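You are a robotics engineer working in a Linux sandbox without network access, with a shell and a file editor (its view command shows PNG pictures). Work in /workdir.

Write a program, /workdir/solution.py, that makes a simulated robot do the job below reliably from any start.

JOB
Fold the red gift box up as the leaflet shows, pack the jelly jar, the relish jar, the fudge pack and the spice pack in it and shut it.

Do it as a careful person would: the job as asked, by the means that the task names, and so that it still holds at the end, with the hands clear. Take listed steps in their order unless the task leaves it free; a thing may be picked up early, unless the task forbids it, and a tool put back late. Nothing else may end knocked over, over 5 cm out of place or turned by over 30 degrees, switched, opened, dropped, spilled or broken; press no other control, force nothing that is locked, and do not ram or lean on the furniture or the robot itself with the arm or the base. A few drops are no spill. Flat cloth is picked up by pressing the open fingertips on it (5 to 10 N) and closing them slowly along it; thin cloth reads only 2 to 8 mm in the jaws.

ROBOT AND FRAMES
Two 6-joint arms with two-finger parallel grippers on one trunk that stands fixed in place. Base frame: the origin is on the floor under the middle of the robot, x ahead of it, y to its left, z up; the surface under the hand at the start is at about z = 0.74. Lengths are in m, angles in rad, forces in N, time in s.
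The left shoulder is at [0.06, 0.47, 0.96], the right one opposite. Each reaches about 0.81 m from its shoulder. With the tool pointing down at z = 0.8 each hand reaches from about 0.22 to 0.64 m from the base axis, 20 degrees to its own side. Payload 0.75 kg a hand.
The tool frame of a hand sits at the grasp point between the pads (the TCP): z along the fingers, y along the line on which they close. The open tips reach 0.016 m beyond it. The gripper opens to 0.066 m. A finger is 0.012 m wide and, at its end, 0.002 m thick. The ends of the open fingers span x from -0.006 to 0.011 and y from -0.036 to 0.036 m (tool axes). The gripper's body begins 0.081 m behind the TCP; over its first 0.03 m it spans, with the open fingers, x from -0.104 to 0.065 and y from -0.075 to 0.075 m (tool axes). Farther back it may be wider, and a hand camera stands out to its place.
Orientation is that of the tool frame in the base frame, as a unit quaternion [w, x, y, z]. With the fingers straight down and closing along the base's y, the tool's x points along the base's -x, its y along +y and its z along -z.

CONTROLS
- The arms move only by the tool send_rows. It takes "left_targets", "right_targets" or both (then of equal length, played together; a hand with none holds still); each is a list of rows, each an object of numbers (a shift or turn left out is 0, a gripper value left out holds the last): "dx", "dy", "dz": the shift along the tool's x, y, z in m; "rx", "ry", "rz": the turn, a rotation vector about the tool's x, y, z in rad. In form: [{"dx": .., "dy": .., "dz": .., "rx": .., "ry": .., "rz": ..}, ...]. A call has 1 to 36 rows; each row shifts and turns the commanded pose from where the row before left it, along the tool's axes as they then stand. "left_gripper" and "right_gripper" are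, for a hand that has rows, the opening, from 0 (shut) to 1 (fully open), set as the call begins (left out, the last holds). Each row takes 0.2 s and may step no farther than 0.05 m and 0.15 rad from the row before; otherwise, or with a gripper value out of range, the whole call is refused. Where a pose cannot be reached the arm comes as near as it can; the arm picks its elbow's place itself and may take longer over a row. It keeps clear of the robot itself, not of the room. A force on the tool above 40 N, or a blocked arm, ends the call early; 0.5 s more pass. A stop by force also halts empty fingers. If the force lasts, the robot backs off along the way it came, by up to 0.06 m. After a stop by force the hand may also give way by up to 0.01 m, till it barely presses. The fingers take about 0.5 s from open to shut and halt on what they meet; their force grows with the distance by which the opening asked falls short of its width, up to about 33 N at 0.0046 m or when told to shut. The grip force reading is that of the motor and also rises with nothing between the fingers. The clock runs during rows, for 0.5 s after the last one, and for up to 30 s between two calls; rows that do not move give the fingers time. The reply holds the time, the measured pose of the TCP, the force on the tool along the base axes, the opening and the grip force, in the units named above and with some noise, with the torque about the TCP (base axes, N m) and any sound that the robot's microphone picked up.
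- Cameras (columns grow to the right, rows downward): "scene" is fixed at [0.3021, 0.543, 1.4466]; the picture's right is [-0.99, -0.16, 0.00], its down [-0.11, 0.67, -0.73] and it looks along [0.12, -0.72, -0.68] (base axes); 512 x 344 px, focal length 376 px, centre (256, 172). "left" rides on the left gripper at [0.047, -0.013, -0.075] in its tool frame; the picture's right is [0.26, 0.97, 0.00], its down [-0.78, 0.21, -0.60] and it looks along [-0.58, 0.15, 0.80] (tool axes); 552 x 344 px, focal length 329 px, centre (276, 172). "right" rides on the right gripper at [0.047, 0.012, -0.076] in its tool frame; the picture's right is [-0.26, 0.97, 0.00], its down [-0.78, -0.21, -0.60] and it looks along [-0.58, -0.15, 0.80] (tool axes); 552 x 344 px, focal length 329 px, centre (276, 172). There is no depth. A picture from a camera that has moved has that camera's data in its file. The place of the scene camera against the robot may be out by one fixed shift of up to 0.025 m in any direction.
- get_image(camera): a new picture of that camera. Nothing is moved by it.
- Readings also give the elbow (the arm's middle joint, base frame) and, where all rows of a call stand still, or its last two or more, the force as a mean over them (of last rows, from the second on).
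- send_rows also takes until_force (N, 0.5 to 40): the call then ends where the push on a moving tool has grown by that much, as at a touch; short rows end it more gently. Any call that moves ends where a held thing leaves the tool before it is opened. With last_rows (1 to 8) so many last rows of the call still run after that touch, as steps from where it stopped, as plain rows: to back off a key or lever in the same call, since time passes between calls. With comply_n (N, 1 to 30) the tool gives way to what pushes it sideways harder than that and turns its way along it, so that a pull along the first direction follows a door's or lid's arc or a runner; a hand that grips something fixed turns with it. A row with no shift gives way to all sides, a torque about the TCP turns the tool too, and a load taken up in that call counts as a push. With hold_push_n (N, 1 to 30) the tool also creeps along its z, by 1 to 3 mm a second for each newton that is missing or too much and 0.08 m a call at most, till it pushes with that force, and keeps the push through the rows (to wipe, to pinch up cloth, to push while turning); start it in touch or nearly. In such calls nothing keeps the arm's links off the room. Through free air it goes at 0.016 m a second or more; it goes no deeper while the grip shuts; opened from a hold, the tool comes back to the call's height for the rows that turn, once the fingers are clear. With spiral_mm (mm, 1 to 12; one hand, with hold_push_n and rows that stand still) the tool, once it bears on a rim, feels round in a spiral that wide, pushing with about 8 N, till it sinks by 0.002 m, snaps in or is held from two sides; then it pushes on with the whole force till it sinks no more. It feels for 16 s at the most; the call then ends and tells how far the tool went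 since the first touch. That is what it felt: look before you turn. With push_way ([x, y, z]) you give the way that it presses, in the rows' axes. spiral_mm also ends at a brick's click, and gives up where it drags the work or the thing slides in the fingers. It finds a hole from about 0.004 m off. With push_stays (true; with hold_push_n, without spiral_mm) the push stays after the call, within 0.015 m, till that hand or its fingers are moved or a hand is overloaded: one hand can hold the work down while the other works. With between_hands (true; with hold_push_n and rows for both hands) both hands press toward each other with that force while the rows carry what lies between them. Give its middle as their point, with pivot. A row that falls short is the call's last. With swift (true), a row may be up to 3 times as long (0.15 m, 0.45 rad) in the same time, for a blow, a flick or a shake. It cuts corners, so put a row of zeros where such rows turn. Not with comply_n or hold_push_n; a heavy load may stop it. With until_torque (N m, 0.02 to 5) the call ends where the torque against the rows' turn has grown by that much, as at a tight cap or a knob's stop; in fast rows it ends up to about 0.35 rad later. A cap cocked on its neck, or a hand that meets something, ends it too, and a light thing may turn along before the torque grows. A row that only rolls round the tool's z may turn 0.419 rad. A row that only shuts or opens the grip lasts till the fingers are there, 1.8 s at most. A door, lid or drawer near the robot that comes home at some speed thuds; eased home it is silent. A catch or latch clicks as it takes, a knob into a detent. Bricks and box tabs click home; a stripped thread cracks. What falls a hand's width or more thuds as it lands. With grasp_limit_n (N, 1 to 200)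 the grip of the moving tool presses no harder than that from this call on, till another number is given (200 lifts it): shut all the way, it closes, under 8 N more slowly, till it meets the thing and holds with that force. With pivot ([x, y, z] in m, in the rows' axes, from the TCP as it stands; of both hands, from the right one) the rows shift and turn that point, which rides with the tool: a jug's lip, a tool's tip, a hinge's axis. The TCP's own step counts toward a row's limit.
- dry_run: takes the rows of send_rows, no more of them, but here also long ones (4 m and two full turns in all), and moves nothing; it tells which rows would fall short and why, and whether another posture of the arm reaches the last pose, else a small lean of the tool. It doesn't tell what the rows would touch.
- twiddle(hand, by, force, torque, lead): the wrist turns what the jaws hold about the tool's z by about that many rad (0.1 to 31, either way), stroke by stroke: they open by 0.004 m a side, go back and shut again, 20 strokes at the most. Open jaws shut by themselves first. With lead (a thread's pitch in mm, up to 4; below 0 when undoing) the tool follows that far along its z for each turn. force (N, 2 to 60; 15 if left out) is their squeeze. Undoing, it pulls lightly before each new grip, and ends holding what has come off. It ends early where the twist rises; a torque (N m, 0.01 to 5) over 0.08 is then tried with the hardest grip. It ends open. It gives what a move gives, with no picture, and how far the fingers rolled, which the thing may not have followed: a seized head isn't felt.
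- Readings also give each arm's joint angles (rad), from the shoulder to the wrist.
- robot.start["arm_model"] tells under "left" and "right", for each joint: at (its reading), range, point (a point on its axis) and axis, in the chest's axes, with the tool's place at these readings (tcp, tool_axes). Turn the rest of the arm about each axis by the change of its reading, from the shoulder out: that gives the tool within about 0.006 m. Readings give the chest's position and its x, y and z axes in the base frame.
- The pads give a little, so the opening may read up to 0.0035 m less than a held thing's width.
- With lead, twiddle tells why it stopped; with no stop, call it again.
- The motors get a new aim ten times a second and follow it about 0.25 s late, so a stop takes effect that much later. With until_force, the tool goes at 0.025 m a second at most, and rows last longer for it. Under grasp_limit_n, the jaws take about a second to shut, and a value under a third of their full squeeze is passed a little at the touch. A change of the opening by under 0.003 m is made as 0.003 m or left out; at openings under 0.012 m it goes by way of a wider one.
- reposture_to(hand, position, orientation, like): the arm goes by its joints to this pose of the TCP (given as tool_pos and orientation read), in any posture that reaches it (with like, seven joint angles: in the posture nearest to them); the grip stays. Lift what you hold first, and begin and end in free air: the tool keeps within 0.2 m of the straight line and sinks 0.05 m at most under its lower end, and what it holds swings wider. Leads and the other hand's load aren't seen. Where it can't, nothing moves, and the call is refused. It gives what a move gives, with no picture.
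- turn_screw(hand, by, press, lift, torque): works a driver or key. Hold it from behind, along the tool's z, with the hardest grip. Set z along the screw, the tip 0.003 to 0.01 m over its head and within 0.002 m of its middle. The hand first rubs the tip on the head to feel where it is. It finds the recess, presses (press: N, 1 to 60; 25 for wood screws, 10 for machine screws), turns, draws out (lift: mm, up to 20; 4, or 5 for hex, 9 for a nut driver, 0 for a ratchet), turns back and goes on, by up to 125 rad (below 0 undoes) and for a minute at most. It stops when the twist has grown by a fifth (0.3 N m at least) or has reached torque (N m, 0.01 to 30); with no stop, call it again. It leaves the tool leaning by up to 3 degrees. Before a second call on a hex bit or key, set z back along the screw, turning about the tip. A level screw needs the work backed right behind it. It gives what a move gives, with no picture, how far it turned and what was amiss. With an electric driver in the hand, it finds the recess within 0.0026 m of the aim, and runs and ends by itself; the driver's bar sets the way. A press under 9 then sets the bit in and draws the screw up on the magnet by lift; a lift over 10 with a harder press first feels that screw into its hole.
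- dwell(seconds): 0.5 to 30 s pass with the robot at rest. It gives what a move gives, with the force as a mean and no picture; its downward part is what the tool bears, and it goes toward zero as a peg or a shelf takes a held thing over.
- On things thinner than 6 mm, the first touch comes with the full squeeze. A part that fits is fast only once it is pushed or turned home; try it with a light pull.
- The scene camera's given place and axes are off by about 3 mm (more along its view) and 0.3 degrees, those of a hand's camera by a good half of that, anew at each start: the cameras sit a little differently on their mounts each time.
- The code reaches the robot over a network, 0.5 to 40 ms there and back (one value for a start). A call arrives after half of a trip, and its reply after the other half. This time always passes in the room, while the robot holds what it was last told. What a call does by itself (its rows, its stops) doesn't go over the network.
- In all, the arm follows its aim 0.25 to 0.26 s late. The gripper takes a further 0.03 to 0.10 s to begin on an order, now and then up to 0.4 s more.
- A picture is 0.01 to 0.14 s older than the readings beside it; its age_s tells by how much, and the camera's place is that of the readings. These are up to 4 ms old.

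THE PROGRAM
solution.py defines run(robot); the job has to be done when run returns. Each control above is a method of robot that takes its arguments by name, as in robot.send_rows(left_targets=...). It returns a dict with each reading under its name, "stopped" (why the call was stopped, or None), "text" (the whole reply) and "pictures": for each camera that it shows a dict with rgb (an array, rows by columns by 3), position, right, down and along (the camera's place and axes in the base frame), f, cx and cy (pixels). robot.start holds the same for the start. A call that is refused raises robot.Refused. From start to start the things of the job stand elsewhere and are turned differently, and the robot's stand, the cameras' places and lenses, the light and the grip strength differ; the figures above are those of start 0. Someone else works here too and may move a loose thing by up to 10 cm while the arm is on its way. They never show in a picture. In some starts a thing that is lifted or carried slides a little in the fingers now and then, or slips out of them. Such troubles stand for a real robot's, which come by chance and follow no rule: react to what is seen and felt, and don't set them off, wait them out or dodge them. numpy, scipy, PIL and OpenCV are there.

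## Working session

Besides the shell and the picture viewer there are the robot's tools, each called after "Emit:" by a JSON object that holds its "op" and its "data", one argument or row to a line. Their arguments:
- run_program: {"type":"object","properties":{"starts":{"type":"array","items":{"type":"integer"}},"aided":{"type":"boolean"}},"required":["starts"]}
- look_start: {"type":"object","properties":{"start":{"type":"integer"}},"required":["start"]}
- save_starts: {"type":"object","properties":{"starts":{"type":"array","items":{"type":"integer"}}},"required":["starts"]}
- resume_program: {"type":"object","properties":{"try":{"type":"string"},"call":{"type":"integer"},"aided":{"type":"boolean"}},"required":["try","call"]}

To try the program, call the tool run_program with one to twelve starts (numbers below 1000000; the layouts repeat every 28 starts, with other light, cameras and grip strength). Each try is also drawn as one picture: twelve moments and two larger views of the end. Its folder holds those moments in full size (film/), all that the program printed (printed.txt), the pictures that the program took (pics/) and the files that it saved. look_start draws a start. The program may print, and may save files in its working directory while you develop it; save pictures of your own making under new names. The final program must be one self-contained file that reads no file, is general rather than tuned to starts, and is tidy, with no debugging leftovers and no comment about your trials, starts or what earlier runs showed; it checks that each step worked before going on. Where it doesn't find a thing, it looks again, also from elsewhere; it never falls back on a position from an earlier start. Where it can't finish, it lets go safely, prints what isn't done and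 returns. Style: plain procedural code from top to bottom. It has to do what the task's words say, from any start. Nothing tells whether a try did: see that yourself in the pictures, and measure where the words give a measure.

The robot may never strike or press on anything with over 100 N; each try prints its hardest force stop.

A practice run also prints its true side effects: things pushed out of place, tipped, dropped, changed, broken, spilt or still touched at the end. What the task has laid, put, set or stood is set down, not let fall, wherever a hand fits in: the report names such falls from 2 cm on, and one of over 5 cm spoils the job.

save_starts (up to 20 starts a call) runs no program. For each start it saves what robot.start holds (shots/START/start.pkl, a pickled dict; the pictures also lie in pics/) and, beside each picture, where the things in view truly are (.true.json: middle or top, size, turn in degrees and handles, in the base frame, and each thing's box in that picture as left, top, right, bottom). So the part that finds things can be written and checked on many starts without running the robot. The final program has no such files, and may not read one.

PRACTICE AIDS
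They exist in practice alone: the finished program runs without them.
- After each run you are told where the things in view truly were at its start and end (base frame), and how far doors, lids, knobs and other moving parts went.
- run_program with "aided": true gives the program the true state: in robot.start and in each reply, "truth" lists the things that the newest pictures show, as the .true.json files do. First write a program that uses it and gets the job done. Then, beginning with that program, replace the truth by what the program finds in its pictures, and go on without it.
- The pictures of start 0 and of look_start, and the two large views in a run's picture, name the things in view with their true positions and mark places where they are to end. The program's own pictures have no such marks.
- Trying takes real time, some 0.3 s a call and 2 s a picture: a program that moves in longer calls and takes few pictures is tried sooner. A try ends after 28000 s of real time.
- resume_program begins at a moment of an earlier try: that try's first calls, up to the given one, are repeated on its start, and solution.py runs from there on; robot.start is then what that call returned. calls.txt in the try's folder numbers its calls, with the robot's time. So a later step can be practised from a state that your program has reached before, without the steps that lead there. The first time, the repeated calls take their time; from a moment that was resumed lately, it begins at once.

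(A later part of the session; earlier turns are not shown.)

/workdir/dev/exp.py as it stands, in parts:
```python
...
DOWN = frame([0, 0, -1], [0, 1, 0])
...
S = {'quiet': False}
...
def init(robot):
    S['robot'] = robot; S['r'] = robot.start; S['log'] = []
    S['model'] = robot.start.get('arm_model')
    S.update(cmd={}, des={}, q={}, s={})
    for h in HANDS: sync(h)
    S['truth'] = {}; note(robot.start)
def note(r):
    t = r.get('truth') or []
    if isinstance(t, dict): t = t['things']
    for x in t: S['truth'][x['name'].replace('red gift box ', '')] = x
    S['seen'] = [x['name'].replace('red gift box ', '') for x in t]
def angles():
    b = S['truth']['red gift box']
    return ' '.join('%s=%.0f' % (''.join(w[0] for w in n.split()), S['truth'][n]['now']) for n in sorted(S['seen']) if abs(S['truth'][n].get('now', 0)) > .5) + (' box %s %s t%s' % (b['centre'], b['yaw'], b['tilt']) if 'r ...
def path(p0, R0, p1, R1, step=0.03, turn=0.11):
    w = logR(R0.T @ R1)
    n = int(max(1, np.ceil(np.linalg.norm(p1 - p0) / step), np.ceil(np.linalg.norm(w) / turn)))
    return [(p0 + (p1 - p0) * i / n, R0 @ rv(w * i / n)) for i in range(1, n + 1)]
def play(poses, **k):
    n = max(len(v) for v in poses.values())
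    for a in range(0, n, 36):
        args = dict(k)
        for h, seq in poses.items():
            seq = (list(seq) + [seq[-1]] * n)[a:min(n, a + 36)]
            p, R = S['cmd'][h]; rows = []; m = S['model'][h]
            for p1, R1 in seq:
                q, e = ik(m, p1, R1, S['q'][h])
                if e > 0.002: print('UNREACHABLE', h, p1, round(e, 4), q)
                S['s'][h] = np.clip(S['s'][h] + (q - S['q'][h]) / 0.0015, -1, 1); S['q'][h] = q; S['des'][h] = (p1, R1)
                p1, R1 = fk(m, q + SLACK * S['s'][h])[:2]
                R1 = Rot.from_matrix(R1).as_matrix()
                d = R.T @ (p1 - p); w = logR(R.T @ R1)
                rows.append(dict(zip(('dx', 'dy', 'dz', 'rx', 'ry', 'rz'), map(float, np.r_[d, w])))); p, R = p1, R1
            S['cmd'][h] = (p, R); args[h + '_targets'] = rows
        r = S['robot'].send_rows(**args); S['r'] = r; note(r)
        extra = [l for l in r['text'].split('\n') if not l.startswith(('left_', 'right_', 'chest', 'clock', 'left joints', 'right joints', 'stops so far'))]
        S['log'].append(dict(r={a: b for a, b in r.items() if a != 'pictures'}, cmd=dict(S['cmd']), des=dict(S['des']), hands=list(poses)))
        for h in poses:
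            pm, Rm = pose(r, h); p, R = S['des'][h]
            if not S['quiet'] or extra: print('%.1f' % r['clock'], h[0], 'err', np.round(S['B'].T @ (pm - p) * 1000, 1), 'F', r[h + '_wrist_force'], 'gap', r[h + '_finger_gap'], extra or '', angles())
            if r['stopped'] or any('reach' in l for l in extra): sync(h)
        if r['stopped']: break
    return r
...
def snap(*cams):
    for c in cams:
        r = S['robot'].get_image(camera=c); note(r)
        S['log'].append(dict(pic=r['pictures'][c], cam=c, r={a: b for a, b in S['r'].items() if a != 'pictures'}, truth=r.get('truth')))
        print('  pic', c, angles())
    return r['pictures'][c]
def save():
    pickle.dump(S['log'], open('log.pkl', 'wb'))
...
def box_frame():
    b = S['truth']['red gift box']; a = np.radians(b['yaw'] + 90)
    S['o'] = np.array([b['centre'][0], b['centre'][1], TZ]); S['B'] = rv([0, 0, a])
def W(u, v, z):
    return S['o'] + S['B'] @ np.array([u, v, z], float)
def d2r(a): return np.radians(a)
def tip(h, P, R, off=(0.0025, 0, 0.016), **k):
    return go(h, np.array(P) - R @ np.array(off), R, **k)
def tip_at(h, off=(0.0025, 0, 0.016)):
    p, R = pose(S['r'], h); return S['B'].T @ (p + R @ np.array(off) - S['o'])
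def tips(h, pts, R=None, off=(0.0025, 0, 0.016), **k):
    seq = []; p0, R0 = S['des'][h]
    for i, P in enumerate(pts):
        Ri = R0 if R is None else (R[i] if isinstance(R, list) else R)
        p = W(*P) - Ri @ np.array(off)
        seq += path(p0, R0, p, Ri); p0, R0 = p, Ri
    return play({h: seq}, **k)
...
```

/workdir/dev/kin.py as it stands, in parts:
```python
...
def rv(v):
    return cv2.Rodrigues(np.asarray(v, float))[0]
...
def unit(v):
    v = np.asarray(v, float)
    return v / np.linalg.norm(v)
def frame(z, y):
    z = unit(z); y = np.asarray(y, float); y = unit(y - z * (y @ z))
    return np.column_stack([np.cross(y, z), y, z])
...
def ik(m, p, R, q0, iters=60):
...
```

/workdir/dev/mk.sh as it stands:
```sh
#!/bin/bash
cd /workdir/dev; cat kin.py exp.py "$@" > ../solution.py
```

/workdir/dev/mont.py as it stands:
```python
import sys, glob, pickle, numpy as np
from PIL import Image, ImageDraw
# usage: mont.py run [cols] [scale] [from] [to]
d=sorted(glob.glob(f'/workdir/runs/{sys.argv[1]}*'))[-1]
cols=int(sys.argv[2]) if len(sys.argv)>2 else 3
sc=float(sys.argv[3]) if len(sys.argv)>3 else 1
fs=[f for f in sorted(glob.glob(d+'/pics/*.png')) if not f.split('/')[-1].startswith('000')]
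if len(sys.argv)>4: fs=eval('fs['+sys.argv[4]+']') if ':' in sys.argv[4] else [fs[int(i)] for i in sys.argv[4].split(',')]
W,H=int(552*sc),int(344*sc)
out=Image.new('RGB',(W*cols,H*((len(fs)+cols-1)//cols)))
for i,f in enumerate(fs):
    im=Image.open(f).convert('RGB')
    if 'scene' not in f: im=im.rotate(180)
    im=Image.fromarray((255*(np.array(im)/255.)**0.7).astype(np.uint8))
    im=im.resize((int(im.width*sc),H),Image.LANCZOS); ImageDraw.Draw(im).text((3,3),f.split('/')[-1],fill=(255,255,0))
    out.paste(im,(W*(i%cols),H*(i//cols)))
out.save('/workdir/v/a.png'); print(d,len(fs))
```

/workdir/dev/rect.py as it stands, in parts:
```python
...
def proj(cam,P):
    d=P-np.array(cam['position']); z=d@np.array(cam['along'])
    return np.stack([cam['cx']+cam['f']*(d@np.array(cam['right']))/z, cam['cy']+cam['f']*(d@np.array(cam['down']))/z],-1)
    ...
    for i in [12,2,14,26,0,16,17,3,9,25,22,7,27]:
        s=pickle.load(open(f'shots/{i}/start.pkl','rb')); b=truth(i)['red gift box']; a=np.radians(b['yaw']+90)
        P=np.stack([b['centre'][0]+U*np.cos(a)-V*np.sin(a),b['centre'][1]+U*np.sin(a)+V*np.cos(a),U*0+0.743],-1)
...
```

Emit:
{"op": "run_program", "data": {
  "starts": [16],
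  "aided": true
}}

```text
start 16: the program ran to its end; ended at 64 s after 33 calls; force stops 0; side effects: gift box is still touched; picture: runs/008_start16/film.png
truly, at the start (base frame, m): red gift box middle [0.316, -0.018, 0.741], turned -81.0 degrees; jelly jar middle [0.481, 0.254, 0.76], turned -15.0 degrees; red gift box inside top [0.319, -0.018, 0.743], turned -81.0 degrees; relish jar middle [0.468, -0.225, 0.76], turned 135.0 degrees; fudge pack middle [0.57, 0.22, 0.75], turned 140.0 degrees; spice pack middle [0.565, -0.192, 0.75], turned 5.0 degrees; red gift box right outer wall middle [0.336, -0.148, 0.741], turned to 0.0 degrees (shut 90.0, open 0.0); red gift box right wall top middle [0.342, -0.183, 0.741], turned to 0.0 degrees (shut 90.0, open 0.0); red gift box right back ear middle [0.429, -0.125, 0.741], turned to 0.0 degrees (shut 90.0, open 0.0); red gift box right front ear middle [0.241, -0.156, 0.741], turned to -0.0 degrees (shut 90.0, open 0.0); red gift box right inner wall middle [0.348, -0.218, 0.741], turned to 0.0 degrees (shut 90.0, open 0.0); red gift box left wall top middle [0.289, 0.146, 0.741], turned to 0.0 degrees (shut 90.0, open 0.0); red gift box left outer wall middle [0.295, 0.111, 0.741], turned to 0.0 degrees (shut 90.0, open 0.0); red gift box left inner wall middle [0.283, 0.181, 0.741], turned to 0.0 degrees (shut 90.0, open 0.0); red gift box left back ear middle [0.39, 0.119, 0.741], turned to 0.0 degrees (shut 90.0, open 0.0); red gift box back wall middle [0.411, -0.003, 0.741], turned to -0.0 degrees (shut 90.0, open 0.0)
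truly, at the end (base frame, m): red gift box middle [0.316, -0.02, 0.741], turned -81.0 degrees; jelly jar middle [0.481, 0.254, 0.76], turned -15.0 degrees; relish jar middle [0.48, -0.244, 0.76], turned 137.0 degrees; fudge pack middle [0.57, 0.22, 0.75], turned 140.0 degrees; spice pack middle [0.565, -0.192, 0.75], turned 5.0 degrees; red gift box right back ear middle [0.43, -0.127, 0.742], turned to -0.0 degrees (shut 90.0, open 0.0); red gift box left outer wall middle [0.295, 0.109, 0.741], turned to 0.0 degrees (shut 90.0, open 0.0); red gift box right outer wall middle [0.337, -0.15, 0.741], turned to 0.0 degrees (shut 90.0, open 0.0); red gift box front wall middle [0.221, -0.036, 0.742], turned to 0.0 degrees (shut 90.0, open 0.0); red gift box back wall middle [0.412, -0.005, 0.741], turned to 0.0 degrees (shut 90.0, open 0.0); red gift box right lid wing middle [0.524, -0.099, 0.742], turned to -0.0 degrees (shut 90.0, open 0.0); red gift box left wall top middle [0.29, 0.144, 0.742], turned to -0.0 degrees (shut 90.0, open 0.0); red gift box left front ear middle [0.203, 0.087, 0.742], turned to 0.0 degrees (shut 90.0, open 0.0); red gift box right wall top middle [0.343, -0.185, 0.742], turned to -0.0 degrees (shut 90.0, open 0.0); red gift box left back ear middle [0.391, 0.117, 0.741], turned to 0.0 degrees (shut 90.0, open 0.0); red gift box right inner wall middle [0.349, -0.22, 0.742], turned to -0.0 degrees (shut 90.0, open 0.0)
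truly, parts that move: red gift box right outer wall turns from 90 (shut) to 0 (open) degrees: 0 at the start, 0 to 0 on the way, 0 at the end; red gift box right wall top turns from 90 (shut) to 0 (open) degrees: 0 at the start, 0 to 0 on the way, -0 at the end; red gift box right back ear turns from 90 (shut) to 0 (open) degrees: 0 at the start, 0 to 0 on the way, -0 at the end; red gift box right front ear turns from 90 (shut) to 0 (open) degrees: -0 at the start, -0 to -0 on the way, 0 at the end; red gift box right inner wall turns from 90 (shut) to 0 (open) degrees: 0 at the start, 0 to 0 on the way, -0 at the end; red gift box left wall top turns from 90 (shut) to 0 (open) degrees: 0 at the start, 0 to 0 on the way, -0 at the end; red gift box left outer wall turns from 90 (shut) to 0 (open) degrees: 0 at the start, 0 to 0 on the way, 0 at the end; red gift box left inner wall turns from 90 (shut) to 0 (open) degrees: 0 at the start, 0 to 0 on the way, -0 at the end
   tip [0.0038 0.057  0.0053]
  pic scene  box [0.316, -0.019, 0.741] -81.0 t0
   touch [ 0.0905 -0.1636  0.0012]
[ 0.0923 -0.159   0.0021]  box [0.316, -0.019, 0.741] -81.0 t0
  pic right  box [0.316, -0.019, 0.741] -81.0 t0
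[ 0.087  -0.1464  0.0229]  box [0.316, -0.019, 0.741] -81.0 t0
  pic right  box [0.316, -0.019, 0.741] -81.0 t0
  pic scene  box [0.316, -0.019, 0.741] -81.0 t0
A 60 [ 0.0875 -0.1224  0.0318]  box [0.316, -0.019, 0.741] -81.0 t0
  back  box [0.316, -0.019, 0.741] -81.0 t0
  later  box [0.316, -0.02, 0.741] -81.0 t0
A 90 [ 0.0883 -0.1015  0.0404]  box [0.316, -0.02, 0.741] -81.0 t0
  back  box [0.316, -0.02, 0.741] -81.0 t0
  later  box [0.316, -0.02, 0.741] -81.0 t0
A 110 [ 0.0883 -0.0886  0.0384]  box [0.316, -0.02, 0.741] -81.0 t0
  pic scene  box [0.316, -0.02, 0.741] -81.0 t0
  back  box [0.316, -0.02, 0.741] -81.0 t0
  later  box [0.316, -0.02, 0.741] -81.0 t0
A 130 [ 0.0898 -0.0769  0.0327]  box [0.316, -0.02, 0.741] -81.0 t0
  back  box [0.316, -0.02, 0.741] -81.0 t0
  later  box [0.316, -0.02, 0.741] -81.0 t0
A 150 [ 0.089  -0.0671  0.0212]  box [0.316, -0.02, 0.741] -81.0 t0
  back  box [0.316, -0.02, 0.741] -81.0 t0
  later  box [0.316, -0.02, 0.741] -81.0 t0
  pic scene  box [0.316, -0.02, 0.741] -81.0 t0
```

```bash
cd /workdir; python3 dev/mont.py 008
```

```text
/workdir/runs/008_start16 6
```

View /workdir/v/a.png

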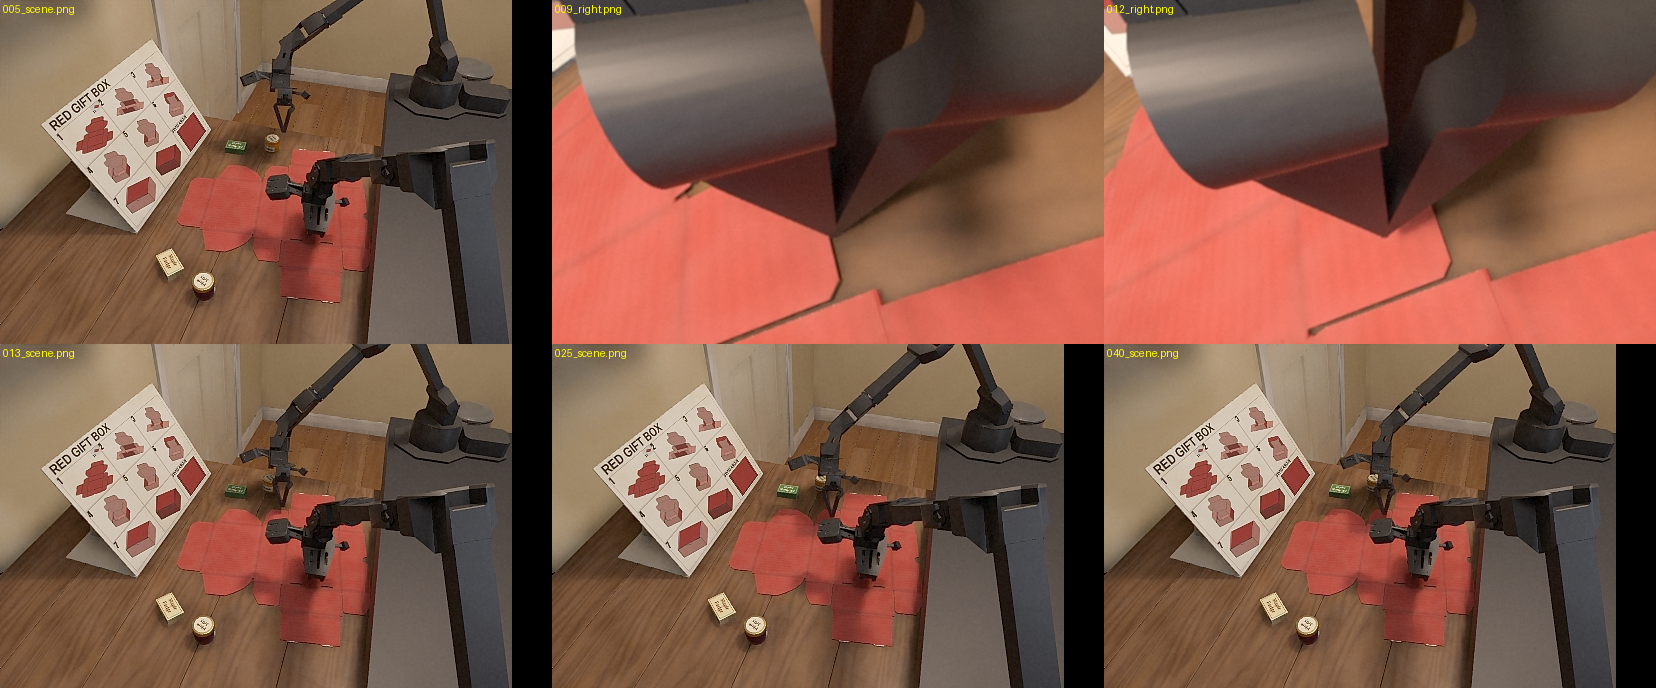

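```bash
cd /workdir/dev; cat > e5.py <<'EOF'
def run(robot):
    init(robot); box_frame(); B = S['B']; S['quiet'] = True
    RL = B @ rv([-d2r(10), 0, 0]) @ DOWN
    tip('left', W(0.05, 0.07, 0.03), RL, grip=0)
    tip('left', W(0.05, 0.07, 0.0), RL); print('   tip', tip_at('left'))
    u = 0.088
    def ear(): return S['truth']['right back ear']['now']
    for tilt, grip in [(57, 1), (40, 1), (20, 1), (40, 0), (30, 0), (20, 0)]:
        off = (0.0025, -0.034 * grip, 0.016)
        RR = B @ rv([d2r(tilt), 0, 0]) @ DOWN
        tip('right', W(u, -0.175, 0.05), RR, off, grip=grip)
        snap('right')
        for dl in [5, 10]:
            box_frame()
            tip('right', W(u, -0.175, 0.015), RR, off)
            tip('right', W(u, -0.175, -0.003), RR, off, step=0.005); t = tip_at('right', off); z = t[2]
            tips('right', [(u, v, z - 0.0005) for v in np.arange(-0.172, -0.150, 0.004)], off=off); t2 = tip_at('right', off)
            v = t2[1] + dl / 1000
            tips('right', [(u, v, z)], off=off); t3 = tip_at('right', off)
            tips('right', [(u, v, z + k) for k in (0.004, 0.008, 0.012)], off=off)
            print(tilt, grip, dl, t, t2, t3, tip_at('right', off), 'ear', ear(), angles())
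            tips('right', [(u, v - 0.02, z + 0.015), (u, -0.175, 0.03)], off=off); print('    back', ear())
    save()
EOF
./mk.sh e5.py
```

```text
(no output)
```

Emit:
{"op": "run_program", "data": {
  "starts": [0],
  "aided": true
}}

```text
start 0: the program ran to its end; ended at 93 s after 86 calls; force stops 5, the hardest at 40 N; side effects: none; picture: runs/009_start0/film.png
truly, at the start (base frame, m): red gift box middle [0.337, -0.051, 0.741], turned -105.0 degrees; jelly jar middle [0.534, 0.168, 0.76], turned 33.0 degrees; red gift box inside top [0.341, -0.052, 0.743], turned -105.0 degrees; relish jar middle [0.53, -0.334, 0.76], turned 94.0 degrees; fudge pack middle [0.661, 0.149, 0.75], turned -149.0 degrees; spice pack middle [0.619, -0.318, 0.75], turned 56.0 degrees; red gift box left outer wall middle [0.37, 0.076, 0.741], turned to 0.0 degrees (shut 90.0, open 0.0); red gift box left wall top middle [0.379, 0.11, 0.741], turned to 0.0 degrees (shut 90.0, open 0.0); red gift box left front ear middle [0.276, 0.093, 0.741], turned to -0.0 degrees (shut 90.0, open 0.0); red gift box left inner wall middle [0.388, 0.145, 0.741], turned to 0.0 degrees (shut 90.0, open 0.0); red gift box right back ear middle [0.397, -0.195, 0.741], turned to 0.0 degrees (shut 90.0, open 0.0); red gift box right wall top middle [0.294, -0.212, 0.741], turned to 0.0 degrees (shut 90.0, open 0.0); red gift box right outer wall middle [0.304, -0.178, 0.741], turned to 0.0 degrees (shut 90.0, open 0.0); red gift box left back ear middle [0.46, 0.045, 0.741], turned to 0.0 degrees (shut 90.0, open 0.0); red gift box right inner wall middle [0.285, -0.246, 0.741], turned to 0.0 degrees (shut 90.0, open 0.0); red gift box front wall middle [0.244, -0.026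, 0.741], turned to 0.0 degrees (shut 90.0, open 0.0)
truly, at the end (base frame, m): red gift box middle [0.347, -0.057, 0.741], turned -102.0 degrees; jelly jar middle [0.534, 0.168, 0.76], turned 33.0 degrees; relish jar middle [0.53, -0.334, 0.76], turned 94.0 degrees; fudge pack middle [0.661, 0.149, 0.75], turned -149.0 degrees; spice pack middle [0.619, -0.318, 0.75], turned 56.0 degrees; red gift box left back ear middle [0.465, 0.045, 0.742], turned to 0.0 degrees (shut 90.0, open 0.0); red gift box right back ear middle [0.416, -0.197, 0.742], turned to 0.1 degrees (shut 90.0, open 0.0); red gift box left outer wall middle [0.373, 0.071, 0.742], turned to 0.0 degrees (shut 90.0, open 0.0); red gift box back wall middle [0.442, -0.076, 0.741], turned to 0.0 degrees (shut 90.0, open 0.0); red gift box right wall top middle [0.314, -0.22, 0.742], turned to -0.0 degrees (shut 90.0, open 0.0); red gift box right inner wall middle [0.307, -0.255, 0.742], turned to -0.0 degrees (shut 90.0, open 0.0); red gift box right outer wall middle [0.321, -0.185, 0.742], turned to 0.0 degrees (shut 90.0, open 0.0); red gift box left wall top middle [0.38, 0.107, 0.742], turned to -0.0 degrees (shut 90.0, open 0.0); red gift box right lid wing middle [0.513, -0.205, 0.742], turned to 0.0 degrees (shut 90.0, open 0.0); red gift box left inner wall middle [0.387, 0.141, 0.742], turned to -0.0 degrees (shut 90.0, open 0.0); red gift box left lid wing middle [0.558, 0.014, 0.742], turned to 0.0 degrees (shut 90.0, open 0.0)
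truly, parts that move: red gift box left outer wall turns from 90 (shut) to 0 (open) degrees: 0 at the start, 0 to 0 on the way, 0 at the end; red gift box left wall top turns from 90 (shut) to 0 (open) degrees: 0 at the start, 0 to 0 on the way, -0 at the end; red gift box left front ear turns from 90 (shut) to 0 (open) degrees: -0 at the start, -0 to -0 on the way, 0 at the end; red gift box left inner wall turns from 90 (shut) to 0 (open) degrees: 0 at the start, 0 to 0 on the way, -0 at the end; red gift box right back ear turns from 90 (shut) to 0 (open) degrees: 0 at the start, 0 to 8.6 on the way, 0.1 at the end; red gift box right wall top turns from 90 (shut) to 0 (open) degrees: 0 at the start, 0 to 0 on the way, -0 at the end; red gift box right outer wall turns from 90 (shut) to 0 (open) degrees: 0 at the start, 0 to 0.1 on the way, 0 at the end; red gift box left back ear turns from 90 (shut) to 0 (open) degrees: 0 at the start, 0 to 0 on the way, 0 at the end
-102.0 t0
    back 0.1
  pic right  box [0.345, -0.057, 0.741] -102.0 t0
40 0 5 [ 0.0891 -0.1741  0.0035] [ 0.0971 -0.1571  0.0038] [ 0.0974 -0.1571  0.0039] [ 0.0879 -0.151   0.0126] ear -0.0  box [0.347, -0.057, 0.741] -101.0 t0
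    back -0.0
61.0 r err [  6.  -13.8   0.7] F [4.1, 0.3, 0.3] gap 0.0 ['stopped in row 6 (right hand): the force on the tool passed its limit at 40 N (the readings are from after the stop); the commanded pose is now the measured one']  box [0.347, -0.057, 0.741] -101.0 t0
40 0 10 [ 0.0881 -0.1734  0.0036] [ 0.0941 -0.1657  0.0039] [ 0.0943 -0.1656  0.0038] [ 0.0861 -0.158   0.0122] ear 0.1  box [0.347, -0.057, 0.741] -102.0 t0
    back 0.1
  pic right  box [0.347, -0.057, 0.741] -102.0 t0
67.3 r err [-3.4  1.5  6.3] F [-0.6, -0.3, -0.5] gap 0.0 ['stopped in row 4 (right hand): the force on the tool passed its limit at 40 N (the readings are from after the stop); the commanded pose is now the measured one']  box [0.347, -0.057, 0.741] -102.0 t0
69.3 r err [  4.8 -10.8   1. ] F [4.3, 2.9, -1.1] gap 0.0 ['stopped in row 6 (right hand): the force on the tool passed its limit at 40 N (the readings are from after the stop); the commanded pose is now the measured one']  box [0.347, -0.057, 0.741] -102.0 t0
30 0 5 [ 0.0844 -0.1735  0.0034] [ 0.0929 -0.1627  0.0039] [ 0.0925 -0.1629  0.0037] [ 0.0852 -0.1579  0.0127] ear 0.1  box [0.347, -0.057, 0.741] -102.0 t0
    back 0.1
75.7 r err [  4.2 -17.6   1.1] F [4.3, 1.7, -0.1] gap 0.0 ['stopped in row 6 (right hand): the force on the tool passed its limit at 40 N (the readings are from after the stop); the commanded pose is now the measured one']  box [0.347, -0.057, 0.741] -102.0 t0
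30 0 10 [ 0.09   -0.1747  0.0032] [ 0.0923 -0.1696  0.0038] [ 0.0893 -0.1661  0.0033] [ 0.0851 -0.1627  0.013 ] ear 0.1  box [0.347, -0.057, 0.741] -102.0 t0
    back 0.1
  pic right  box [0.347, -0.057, 0.741] -102.0 t0
20 0 5 [ 0.0848 -0.178   0.0026] [ 0.0897 -0.1667  0.003 ] [ 0.0879 -0.163   0.0031] [ 0.086  -0.1662  0.0114] ear 0.1  box [0.347, -0.057, 0.741] -102.0 t0
    back 0.1
90.1 r err [  0.9 -19.    0.9] F [3.8, 0.7, 2.0] gap 0.0 ['stopped in row 6 (right hand): the force on the tool passed its limit at 40 N (the readings are from after the stop); the commanded pose is now the measured one']  box [0.347, -0.057, 0.741] -102.0 t0
20 0 10 [ 0.0868 -0.1758  0.0026] [ 0.0887 -0.1711  0.003 ] [ 0.0902 -0.1676  0.003 ] [ 0.0862 -0.1618  0.0125] ear 0.1  box [0.347, -0.057, 0.741] -102.0 t0
    back 0.1
```

```bash
cd /workdir; head -24 runs/009_start0/printed.txt | cut -c1-200; python3 dev/mont.py 009 3 0.8
```

```text
   tip [0.0508 0.0684 0.0052]
  pic right  box [0.34, -0.055, 0.741] -105.0 t0
57 1 5 [ 0.0876 -0.1733  0.0027] [ 0.0952 -0.1587  0.0038] [ 0.0954 -0.158   0.0037] [ 0.0895 -0.1527  0.0145] ear -0.0  box [0.34, -0.055, 0.741] -105.0 t0
    back -0.0
57 1 10 [ 0.0885 -0.1732  0.0029] [ 0.094  -0.1576  0.0039] [ 0.0973 -0.1543  0.0041] [ 0.0881 -0.1458  0.0133] ear 0.6 rbe=1 box [0.345, -0.056, 0.741] -102.0 t0
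    back 0.6
  pic right rbe=1 box [0.345, -0.056, 0.741] -102.0 t0
40 1 5 [ 0.0899 -0.1748  0.0034] [ 0.0935 -0.1582  0.0039] [ 0.094  -0.1574  0.0037] [ 0.0879 -0.1527  0.0137] ear 0.8 rbe=1 box [0.345, -0.056, 0.741] -102.0 t0
    back 0.8
40 1 10 [ 0.0881 -0.174   0.0033] [ 0.0935 -0.1597  0.0041] [ 0.0942 -0.1573  0.0036] [ 0.0925 -0.1569  0.0123] ear 8.6 rbe=9 box [0.345, -0.057, 0.741] -102.0 t0
    back -0.0
  pic right  box [0.345, -0.057, 0.741] -102.0 t0
20 1 5 [ 0.0887 -0.1744  0.0021] [ 0.092  -0.1629  0.0021] [ 0.0916 -0.1591  0.0024] [ 0.0878 -0.1604  0.0103] ear -0.0  box [0.345, -0.057, 0.741] -102.0 t0
    back -0.0
20 1 10 [ 0.087  -0.1727  0.002 ] [ 0.0898 -0.1598  0.0024] [ 0.0909 -0.1567  0.0024] [ 0.0897 -0.1551  0.0092] ear 6.4 rbe=6 box [0.345, -0.057, 0.741] -102.0 t0
    back 0.1
  pic right  box [0.345, -0.057, 0.741] -102.0 t0
40 0 5 [ 0.0891 -0.1741  0.0035] [ 0.0971 -0.1571  0.0038] [ 0.0974 -0.1571  0.0039] [ 0.0879 -0.151   0.0126] ear -0.0  box [0.347, -0.057, 0.741] -101.0 t0
    back -0.0
61.0 r err [  6.  -13.8   0.7] F [4.1, 0.3, 0.3] gap 0.0 ['stopped in row 6 (right hand): the force on the tool passed its limit at 40 N (the readings are from after the stop); the commanded pose is n
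40 0 10 [ 0.0881 -0.1734  0.0036] [ 0.0941 -0.1657  0.0039] [ 0.0943 -0.1656  0.0038] [ 0.0861 -0.158   0.0122] ear 0.1  box [0.347, -0.057, 0.741] -102.0 t0
    back 0.1
  pic right  box [0.347, -0.057, 0.741] -102.0 t0
67.3 r err [-3.4  1.5  6.3] F [-0.6, -0.3, -0.5] gap 0.0 ['stopped in row 4 (right hand): the force on the tool passed its limit at 40 N (the readings are from after the stop); the commanded pose is n
/workdir/runs/009_start0 6
```

```bash
cd /workdir/dev; cat > e5.py <<'EOF'
def run(robot):
    init(robot); box_frame(); B = S['B']; S['quiet'] = True
    RL = B @ rv([-d2r(10), 0, 0]) @ DOWN
    u = 0.088
    tip('left', W(u, 0.06, 0.03), RL, grip=0)
    tip('left', W(u, 0.06, 0.0), RL); print('   tip', tip_at('left'))
    def ear(): return S['truth']['right back ear']['now']
    off = (0.0025, -0.034, 0.016)
    RR = B @ rv([d2r(35), 0, 0]) @ DOWN
    tip('right', W(u, -0.175, 0.05), RR, off, grip=1)
    snap('right')
    tip('right', W(u, -0.175, 0.015), RR, off)
    tip('right', W(u, -0.175, -0.001), RR, off, step=0.005); t = tip_at('right', off); z = t[2]; print(t)
    for v in (0.05, 0.04, 0.035):
        tip('left', W(u, v, 0.0), RL, step=0.004); print('   tip', tip_at('left'), tip_at('right', off), angles())
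    snap('right')
    vh = t[1] + 0.057
    def arc(a, r): return (u, vh - r * np.cos(d2r(a)), z + r * np.sin(d2r(a)))
    tips('right', [arc(a, 0.055) for a in range(0, 31, 5)], off=off); print(tip_at('right', off), angles())
    snap('right', 'scene')
    for A in [40, 60, 90, 110, 130, 150]:
        tips('right', [arc(a, 0.04) for a in range(A - 30, A + 1, 10)], off=off); print('A', A, tip_at('right', off), S['r']['right_wrist_force'], angles())
        if A == 110: snap('scene', 'right')
        tips('right', [arc(a, 0.04) for a in range(A, max(0, A - 81), -10)], off=off); print('  back', angles())
        note(robot.dwell(seconds=5)); print('  later', angles())
    snap('scene')
    save()
EOF
./mk.sh e5.py
```

```text
(no output)
```

Emit:
{"op": "run_program", "data": {
  "starts": [0],
  "aided": true
}}

```text
start 0: the program ran to its end; ended at 67 s after 34 calls; force stops 0; side effects: none; picture: runs/010_start0/film.png
truly, at the start (base frame, m): red gift box middle [0.337, -0.051, 0.741], turned -105.0 degrees; jelly jar middle [0.534, 0.168, 0.76], turned 33.0 degrees; red gift box inside top [0.341, -0.052, 0.743], turned -105.0 degrees; relish jar middle [0.53, -0.334, 0.76], turned 94.0 degrees; fudge pack middle [0.661, 0.149, 0.75], turned -149.0 degrees; spice pack middle [0.619, -0.318, 0.75], turned 56.0 degrees; red gift box left outer wall middle [0.37, 0.076, 0.741], turned to 0.0 degrees (shut 90.0, open 0.0); red gift box left wall top middle [0.379, 0.11, 0.741], turned to 0.0 degrees (shut 90.0, open 0.0); red gift box left front ear middle [0.276, 0.093, 0.741], turned to -0.0 degrees (shut 90.0, open 0.0); red gift box left inner wall middle [0.388, 0.145, 0.741], turned to 0.0 degrees (shut 90.0, open 0.0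); red gift box right back ear middle [0.397, -0.195, 0.741], turned to 0.0 degrees (shut 90.0, open 0.0); red gift box right wall top middle [0.294, -0.212, 0.741], turned to 0.0 degrees (shut 90.0, open 0.0); red gift box right outer wall middle [0.304, -0.178, 0.741], turned to 0.0 degrees (shut 90.0, open 0.0); red gift box left back ear middle [0.46, 0.045, 0.741], turned to 0.0 degrees (shut 90.0, open 0.0); red gift box right inner wall middle [0.285, -0.246, 0.741], turned to 0.0 degrees (shut 90.0, open 0.0); red gift box front wall middle [0.244, -0.026, 0.741], turned to 0.0 degrees (shut 90.0, open 0.0)
truly, at the end (base frame, m): red gift box middle [0.338, -0.053, 0.741], turned -105.0 degrees; jelly jar middle [0.534, 0.168, 0.76], turned 33.0 degrees; relish jar middle [0.53, -0.334, 0.76], turned 94.0 degrees; fudge pack middle [0.661, 0.149, 0.75], turned -149.0 degrees; spice pack middle [0.619, -0.318, 0.75], turned 56.0 degrees; red gift box back wall middle [0.432, -0.078, 0.741], turned to -0.0 degrees (shut 90.0, open 0.0); red gift box right back ear middle [0.398, -0.197, 0.742], turned to 0.0 degrees (shut 90.0, open 0.0); red gift box left back ear middle [0.462, 0.042, 0.742], turned to 0.0 degrees (shut 90.0, open 0.0); red gift box right outer wall middle [0.304, -0.18, 0.741], turned to -0.0 degrees (shut 90.0, open 0.0); red gift box left outer wall middle [0.372, 0.073, 0.742], turned to 0.0 degrees (shut 90.0, open 0.0); red gift box lid middle [0.523, -0.102, 0.741], turned to 0.0 degrees (shut 90.0, open 0.0); red gift box right wall top middle [0.295, -0.215, 0.741], turned to -0.0 degrees (shut 90.0, open 0.0); red gift box left lid wing middle [0.553, 0.005, 0.742], turned to 0.0 degrees (shut 90.0, open 0.0); red gift box right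 lid wing middle [0.496, -0.21, 0.742], turned to 0.0 degrees (shut 90.0, open 0.0); red gift box right inner wall middle [0.286, -0.249, 0.741], turned to 0.0 degrees (shut 90.0, open 0.0); red gift box left wall top middle [0.381, 0.108, 0.742], turned to -0.0 degrees (shut 90.0, open 0.0)
truly, parts that move: red gift box left outer wall turns from 90 (shut) to 0 (open) degrees: 0 at the start, 0 to 0 on the way, 0 at the end; red gift box left wall top turns from 90 (shut) to 0 (open) degrees: 0 at the start, 0 to 0 on the way, -0 at the end; red gift box left front ear turns from 90 (shut) to 0 (open) degrees: -0 at the start, -0 to -0 on the way, 0 at the end; red gift box left inner wall turns from 90 (shut) to 0 (open) degrees: 0 at the start, 0 to 0 on the way, -0 at the end; red gift box right back ear turns from 90 (shut) to 0 (open) degrees: 0 at the start, 0 to 0 on the way, 0 at the end; red gift box right wall top turns from 90 (shut) to 0 (open) degrees: 0 at the start, 0 to 0 on the way, -0 at the end; red gift box right outer wall turns from 90 (shut) to 0 (open) degrees: 0 at the start, 0 to 0 on the way, -0 at the end; red gift box left back ear turns from 90 (shut) to 0 (open) degrees: 0 at the start, 0 to 0 on the way, 0 at the end
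  pic right  box [0.337, -0.052, 0.742] -105.0 t0
[ 0.0885 -0.1738  0.0033]
UNREACHABLE left [ 0.4389 -0.0202  0.7558] 0.0129 [0.8667 1.2217 0.     0.4925 0.1488 1.312  0.5728]
UNREACHABLE left [ 0.4381 -0.0234  0.7558] 0.0254 [0.8712 1.2217 0.     0.455  0.1476 1.3302 0.5803]
   tip [0.0905 0.045  0.0141] [ 0.0884 -0.1737  0.0032]  box [0.338, -0.053, 0.741] -105.0 t0
UNREACHABLE left [ 0.4372 -0.0267  0.7558] 0.038 [0.8758 1.2217 0.     0.4174 0.1465 1.3486 0.5878]
UNREACHABLE left [ 0.4364 -0.0299  0.7558] 0.0507 [0.8803 1.2217 0.     0.3797 0.1455 1.3671 0.5952]
UNREACHABLE left [ 0.4355 -0.0331  0.7558] 0.076 [0.8847 1.2217 0.     0.4062 0.1452 1.3547 0.598 ]
   tip [0.094  0.0372 0.0322] [ 0.0884 -0.1737  0.0032]  box [0.338, -0.053, 0.741] -105.0 t0
UNREACHABLE left [ 0.4348 -0.0355  0.7558] 0.0841 [0.8881 1.2217 0.     0.3899 0.1446 1.3628 0.6027]
UNREACHABLE left [ 0.4342 -0.0379  0.7558] 0.0989 [0.8914 1.2217 0.     0.4718 0.1448 1.3241 0.6002]
   tip [0.0824 0.0415 0.0055] [ 0.0884 -0.1737  0.0032]  box [0.338, -0.053, 0.742] -105.0 t0
  pic right  box [0.338, -0.053, 0.742] -105.0 t0
[ 0.0861 -0.1642  0.0293]  box [0.338, -0.053, 0.742] -105.0 t0
  pic right  box [0.338, -0.053, 0.742] -105.0 t0
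  pic scene  box [0.338, -0.053, 0.742] -105.0 t0
A 40 [ 0.0868 -0.146   0.0268] [-0.9, -0.2, -9.0]  box [0.338, -0.053, 0.741] -105.0 t0
  back  box [0.338, -0.053, 0.741] -105.0 t0
  later  box [0.338, -0.053, 0.741] -105.0 t0
A 60 [ 0.0863 -0.1375  0.0357] [-0.6, -0.1, -7.5]  box [0.338, -0.053, 0.741] -105.0 t0
  back  box [0.338, -0.053, 0.741] -105.0 t0
  later  box [0.338, -0.053, 0.741] -105.0 t0
A 90 [ 0.0875 -0.1163  0.0412] [-6.3, -4.8, 2.4]  box [0.338, -0.053, 0.741] -105.0 t0
  back  box [0.338, -0.053, 0.741] -105.0 t0
  later  box [0.338, -0.053, 0.741] -105.0 t0
A 110 [ 0.084  -0.1034  0.0396] [-8.1, -6.8, 3.3]  box [0.338, -0.053, 0.741] -105.0 t0
  pic scene  box [0.338, -0.053, 0.741] -105.0 t0
  pic right  box [0.338, -0.053, 0.741] -105.0 t0
  back  box [0.338, -0.053, 0.741] -105.0 t0
  later  box [0.338, -0.053, 0.741] -105.0 t0
A 130 [ 0.0878 -0.0916  0.0328] [-7.4, -5.8, 4.4]  box [0.338, -0.053, 0.741] -105.0 t0
  back  box [0.338, -0.053, 0.741] -105.0 t0
  later  box [0.338, -0.053, 0.741] -105.0 t0
A 150 [ 0.0872 -0.0819  0.0218] [-7.0, -5.3, 5.8]  box [0.338, -0.053, 0.741] -105.0 t0
  back  box [0.338, -0.053, 0.741] -105.0 t0
  later  box [0.338, -0.053, 0.741] -105.0 t0
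  pic scene  box [0.338, -0.053, 0.741] -105.0 t0
```

```bash
cd /workdir; cat > /tmp/a.py <<'EOF'
import sys; sys.path.insert(0,'/workdir/dev')
from kin import *; from rect import proj, truth
import pickle, cv2
from PIL import Image
out=[]; res=0.003
for z in (0.833,0.74):
  for i in [2,9,14,15,22,12]:
    s=pickle.load(open(f'shots/{i}/start.pkl','rb')); cam=s['pictures']['scene']
    X,Y=np.meshgrid(np.arange(0.95,-0.1,-res),np.arange(0.75,-0.75,-res),indexing='ij')
    px=proj(cam,np.stack([X,Y,X*0+z],-1)).astype(np.float32)
    im=cv2.remap(cam['rgb'],px[...,0]-.5,px[...,1]-.5,cv2.INTER_CUBIC); im=(255*(im/255)**.6).astype(np.uint8)
    for x in np.arange(0,0.95,0.1):
        y=int((.95-x)/res); im[y,::5]=(0,255,255); cv2.putText(im,f'{x:.1f}',(2,y-2),0,0.35,(255,255,0))
    for a in np.arange(-0.6,0.7,0.2):
        x=int((.75-a)/res); im[::5,x]=(0,255,255); cv2.putText(im,f'{a:.1f}',(x+2,12),0,0.35,(255,255,0))
    out.append(im)
Image.fromarray(np.vstack([np.hstack(out[:3]),np.hstack(out[3:6]),np.hstack(out[9:12])])).save('/workdir/v/a.png')
m=s['arm_model']['left']
for z in (0.743,0.8,0.9):
  r=[]
  for t in (-20,0,10,20,30,45,60):
    q=np.array([0.8,0.5,0,1.2,0,1.3,0.8]); best=0
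    for d in np.arange(0.4,0.85,0.005):
        dirv=np.array([np.cos(.8),-np.sin(.8),0]); zt=dirv*np.sin(np.radians(t))+[0,0,-np.cos(np.radians(t))]
        R=frame(zt,np.cross([0,0,1],dirv)); P=np.array([0.06,0.47,z])+dirv*d
        q,e=ik(m,P-0.016*zt,R,q)
        if e>1e-4 or q[1]>1.19 or q[3]<0.3: break
        best=d
    r.append((t,round(float(best),3)))
  print(z,r)
EOF
python3 /tmp/a.py
```

```text
0.743 [(-20, 0.515), (0, 0.59), (10, 0.63), (20, 0.665), (30, 0.695), (45, 0.725), (60, 0.0)]
0.8 [(-20, 0.525), (0, 0.6), (10, 0.635), (20, 0.67), (30, 0.705), (45, 0.745), (60, 0.0)]
0.9 [(-20, 0.51), (0, 0.58), (10, 0.62), (20, 0.66), (30, 0.695), (45, 0.75), (60, 0.0)]
```

View /workdir/v/a.png

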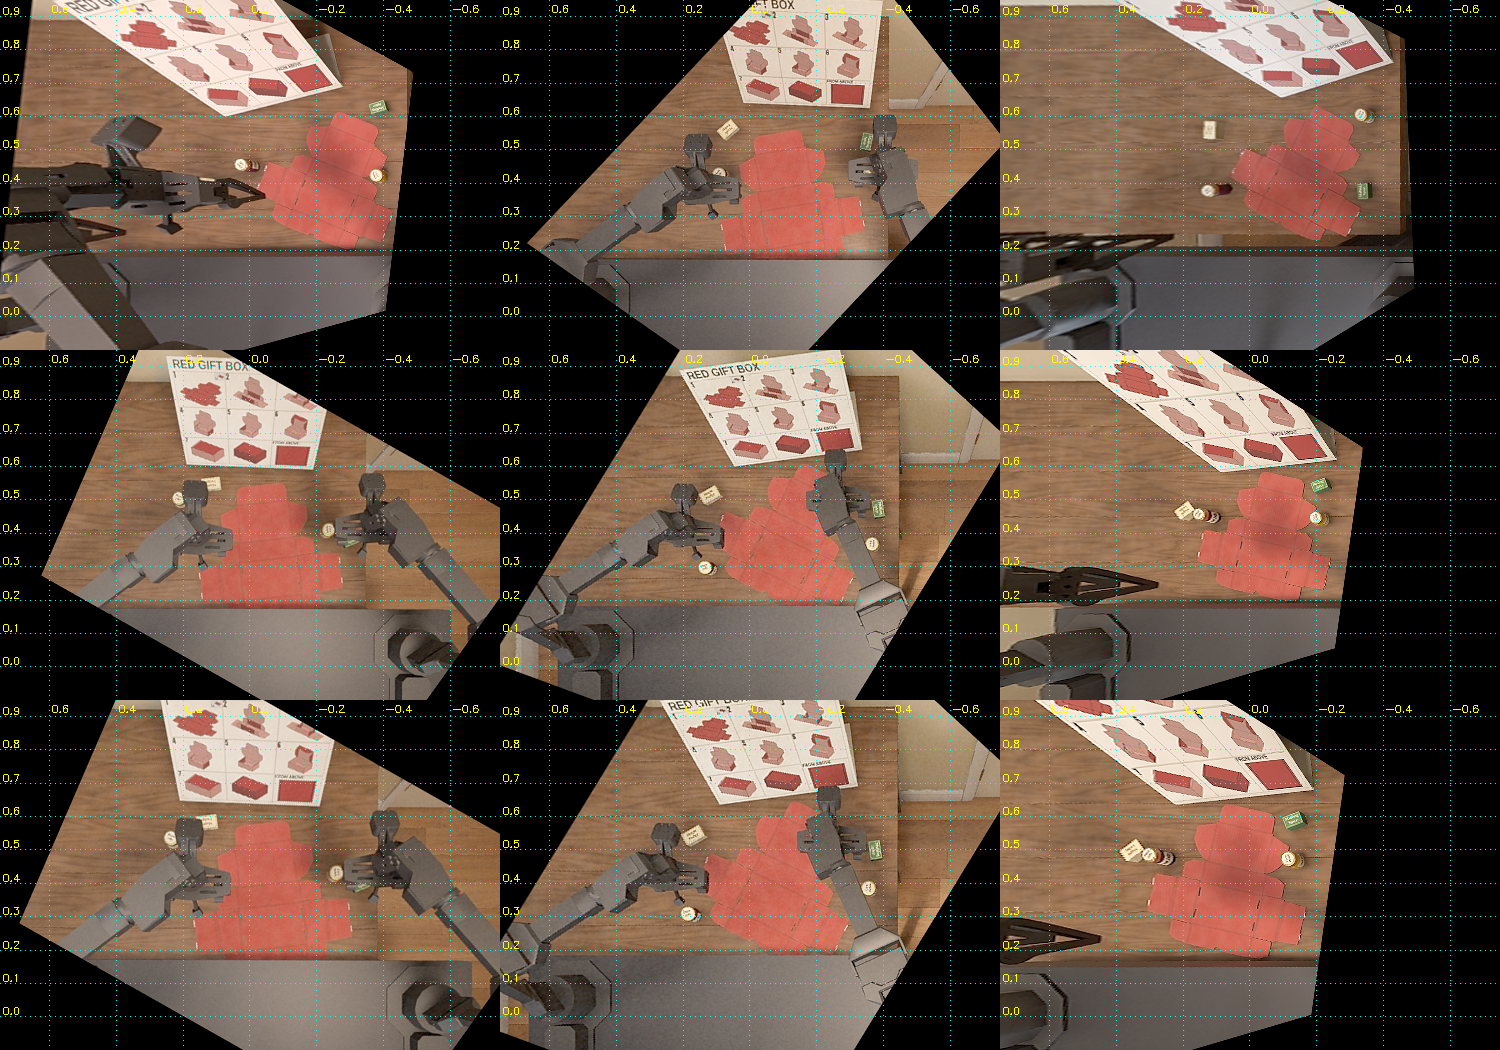

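```bash
cd /workdir/dev; cat >> exp.py <<'EOF'
SH = {'left': np.array([0.06, 0.47, 0.96]), 'right': np.array([0.06, -0.47, 0.96])}
def nat(h, P, tilt, y=(0, 1, 0)):
    d = np.array(P) - SH[h]; d[2] = 0; d = unit(d)
    return frame(d * np.sin(d2r(tilt)) + [0, 0, -np.cos(d2r(tilt))], S['B'] @ np.array(y, float))
EOF
python3 - <<'EOF'
s=open('e5.py').read()
s=s.replace("RL = B @ rv([-d2r(10), 0, 0]) @ DOWN","RL = nat('left', W(0.08, 0.06, 0), 30)")
s=s.replace("0.06, 0.0), RL)","0.06, -0.002), RL)").replace("W(u, v, 0.0), RL","W(u, v, -0.002), RL")
open('e5.py','w').write(s)
EOF
./mk.sh e5.py
```

```text
(no output)
```

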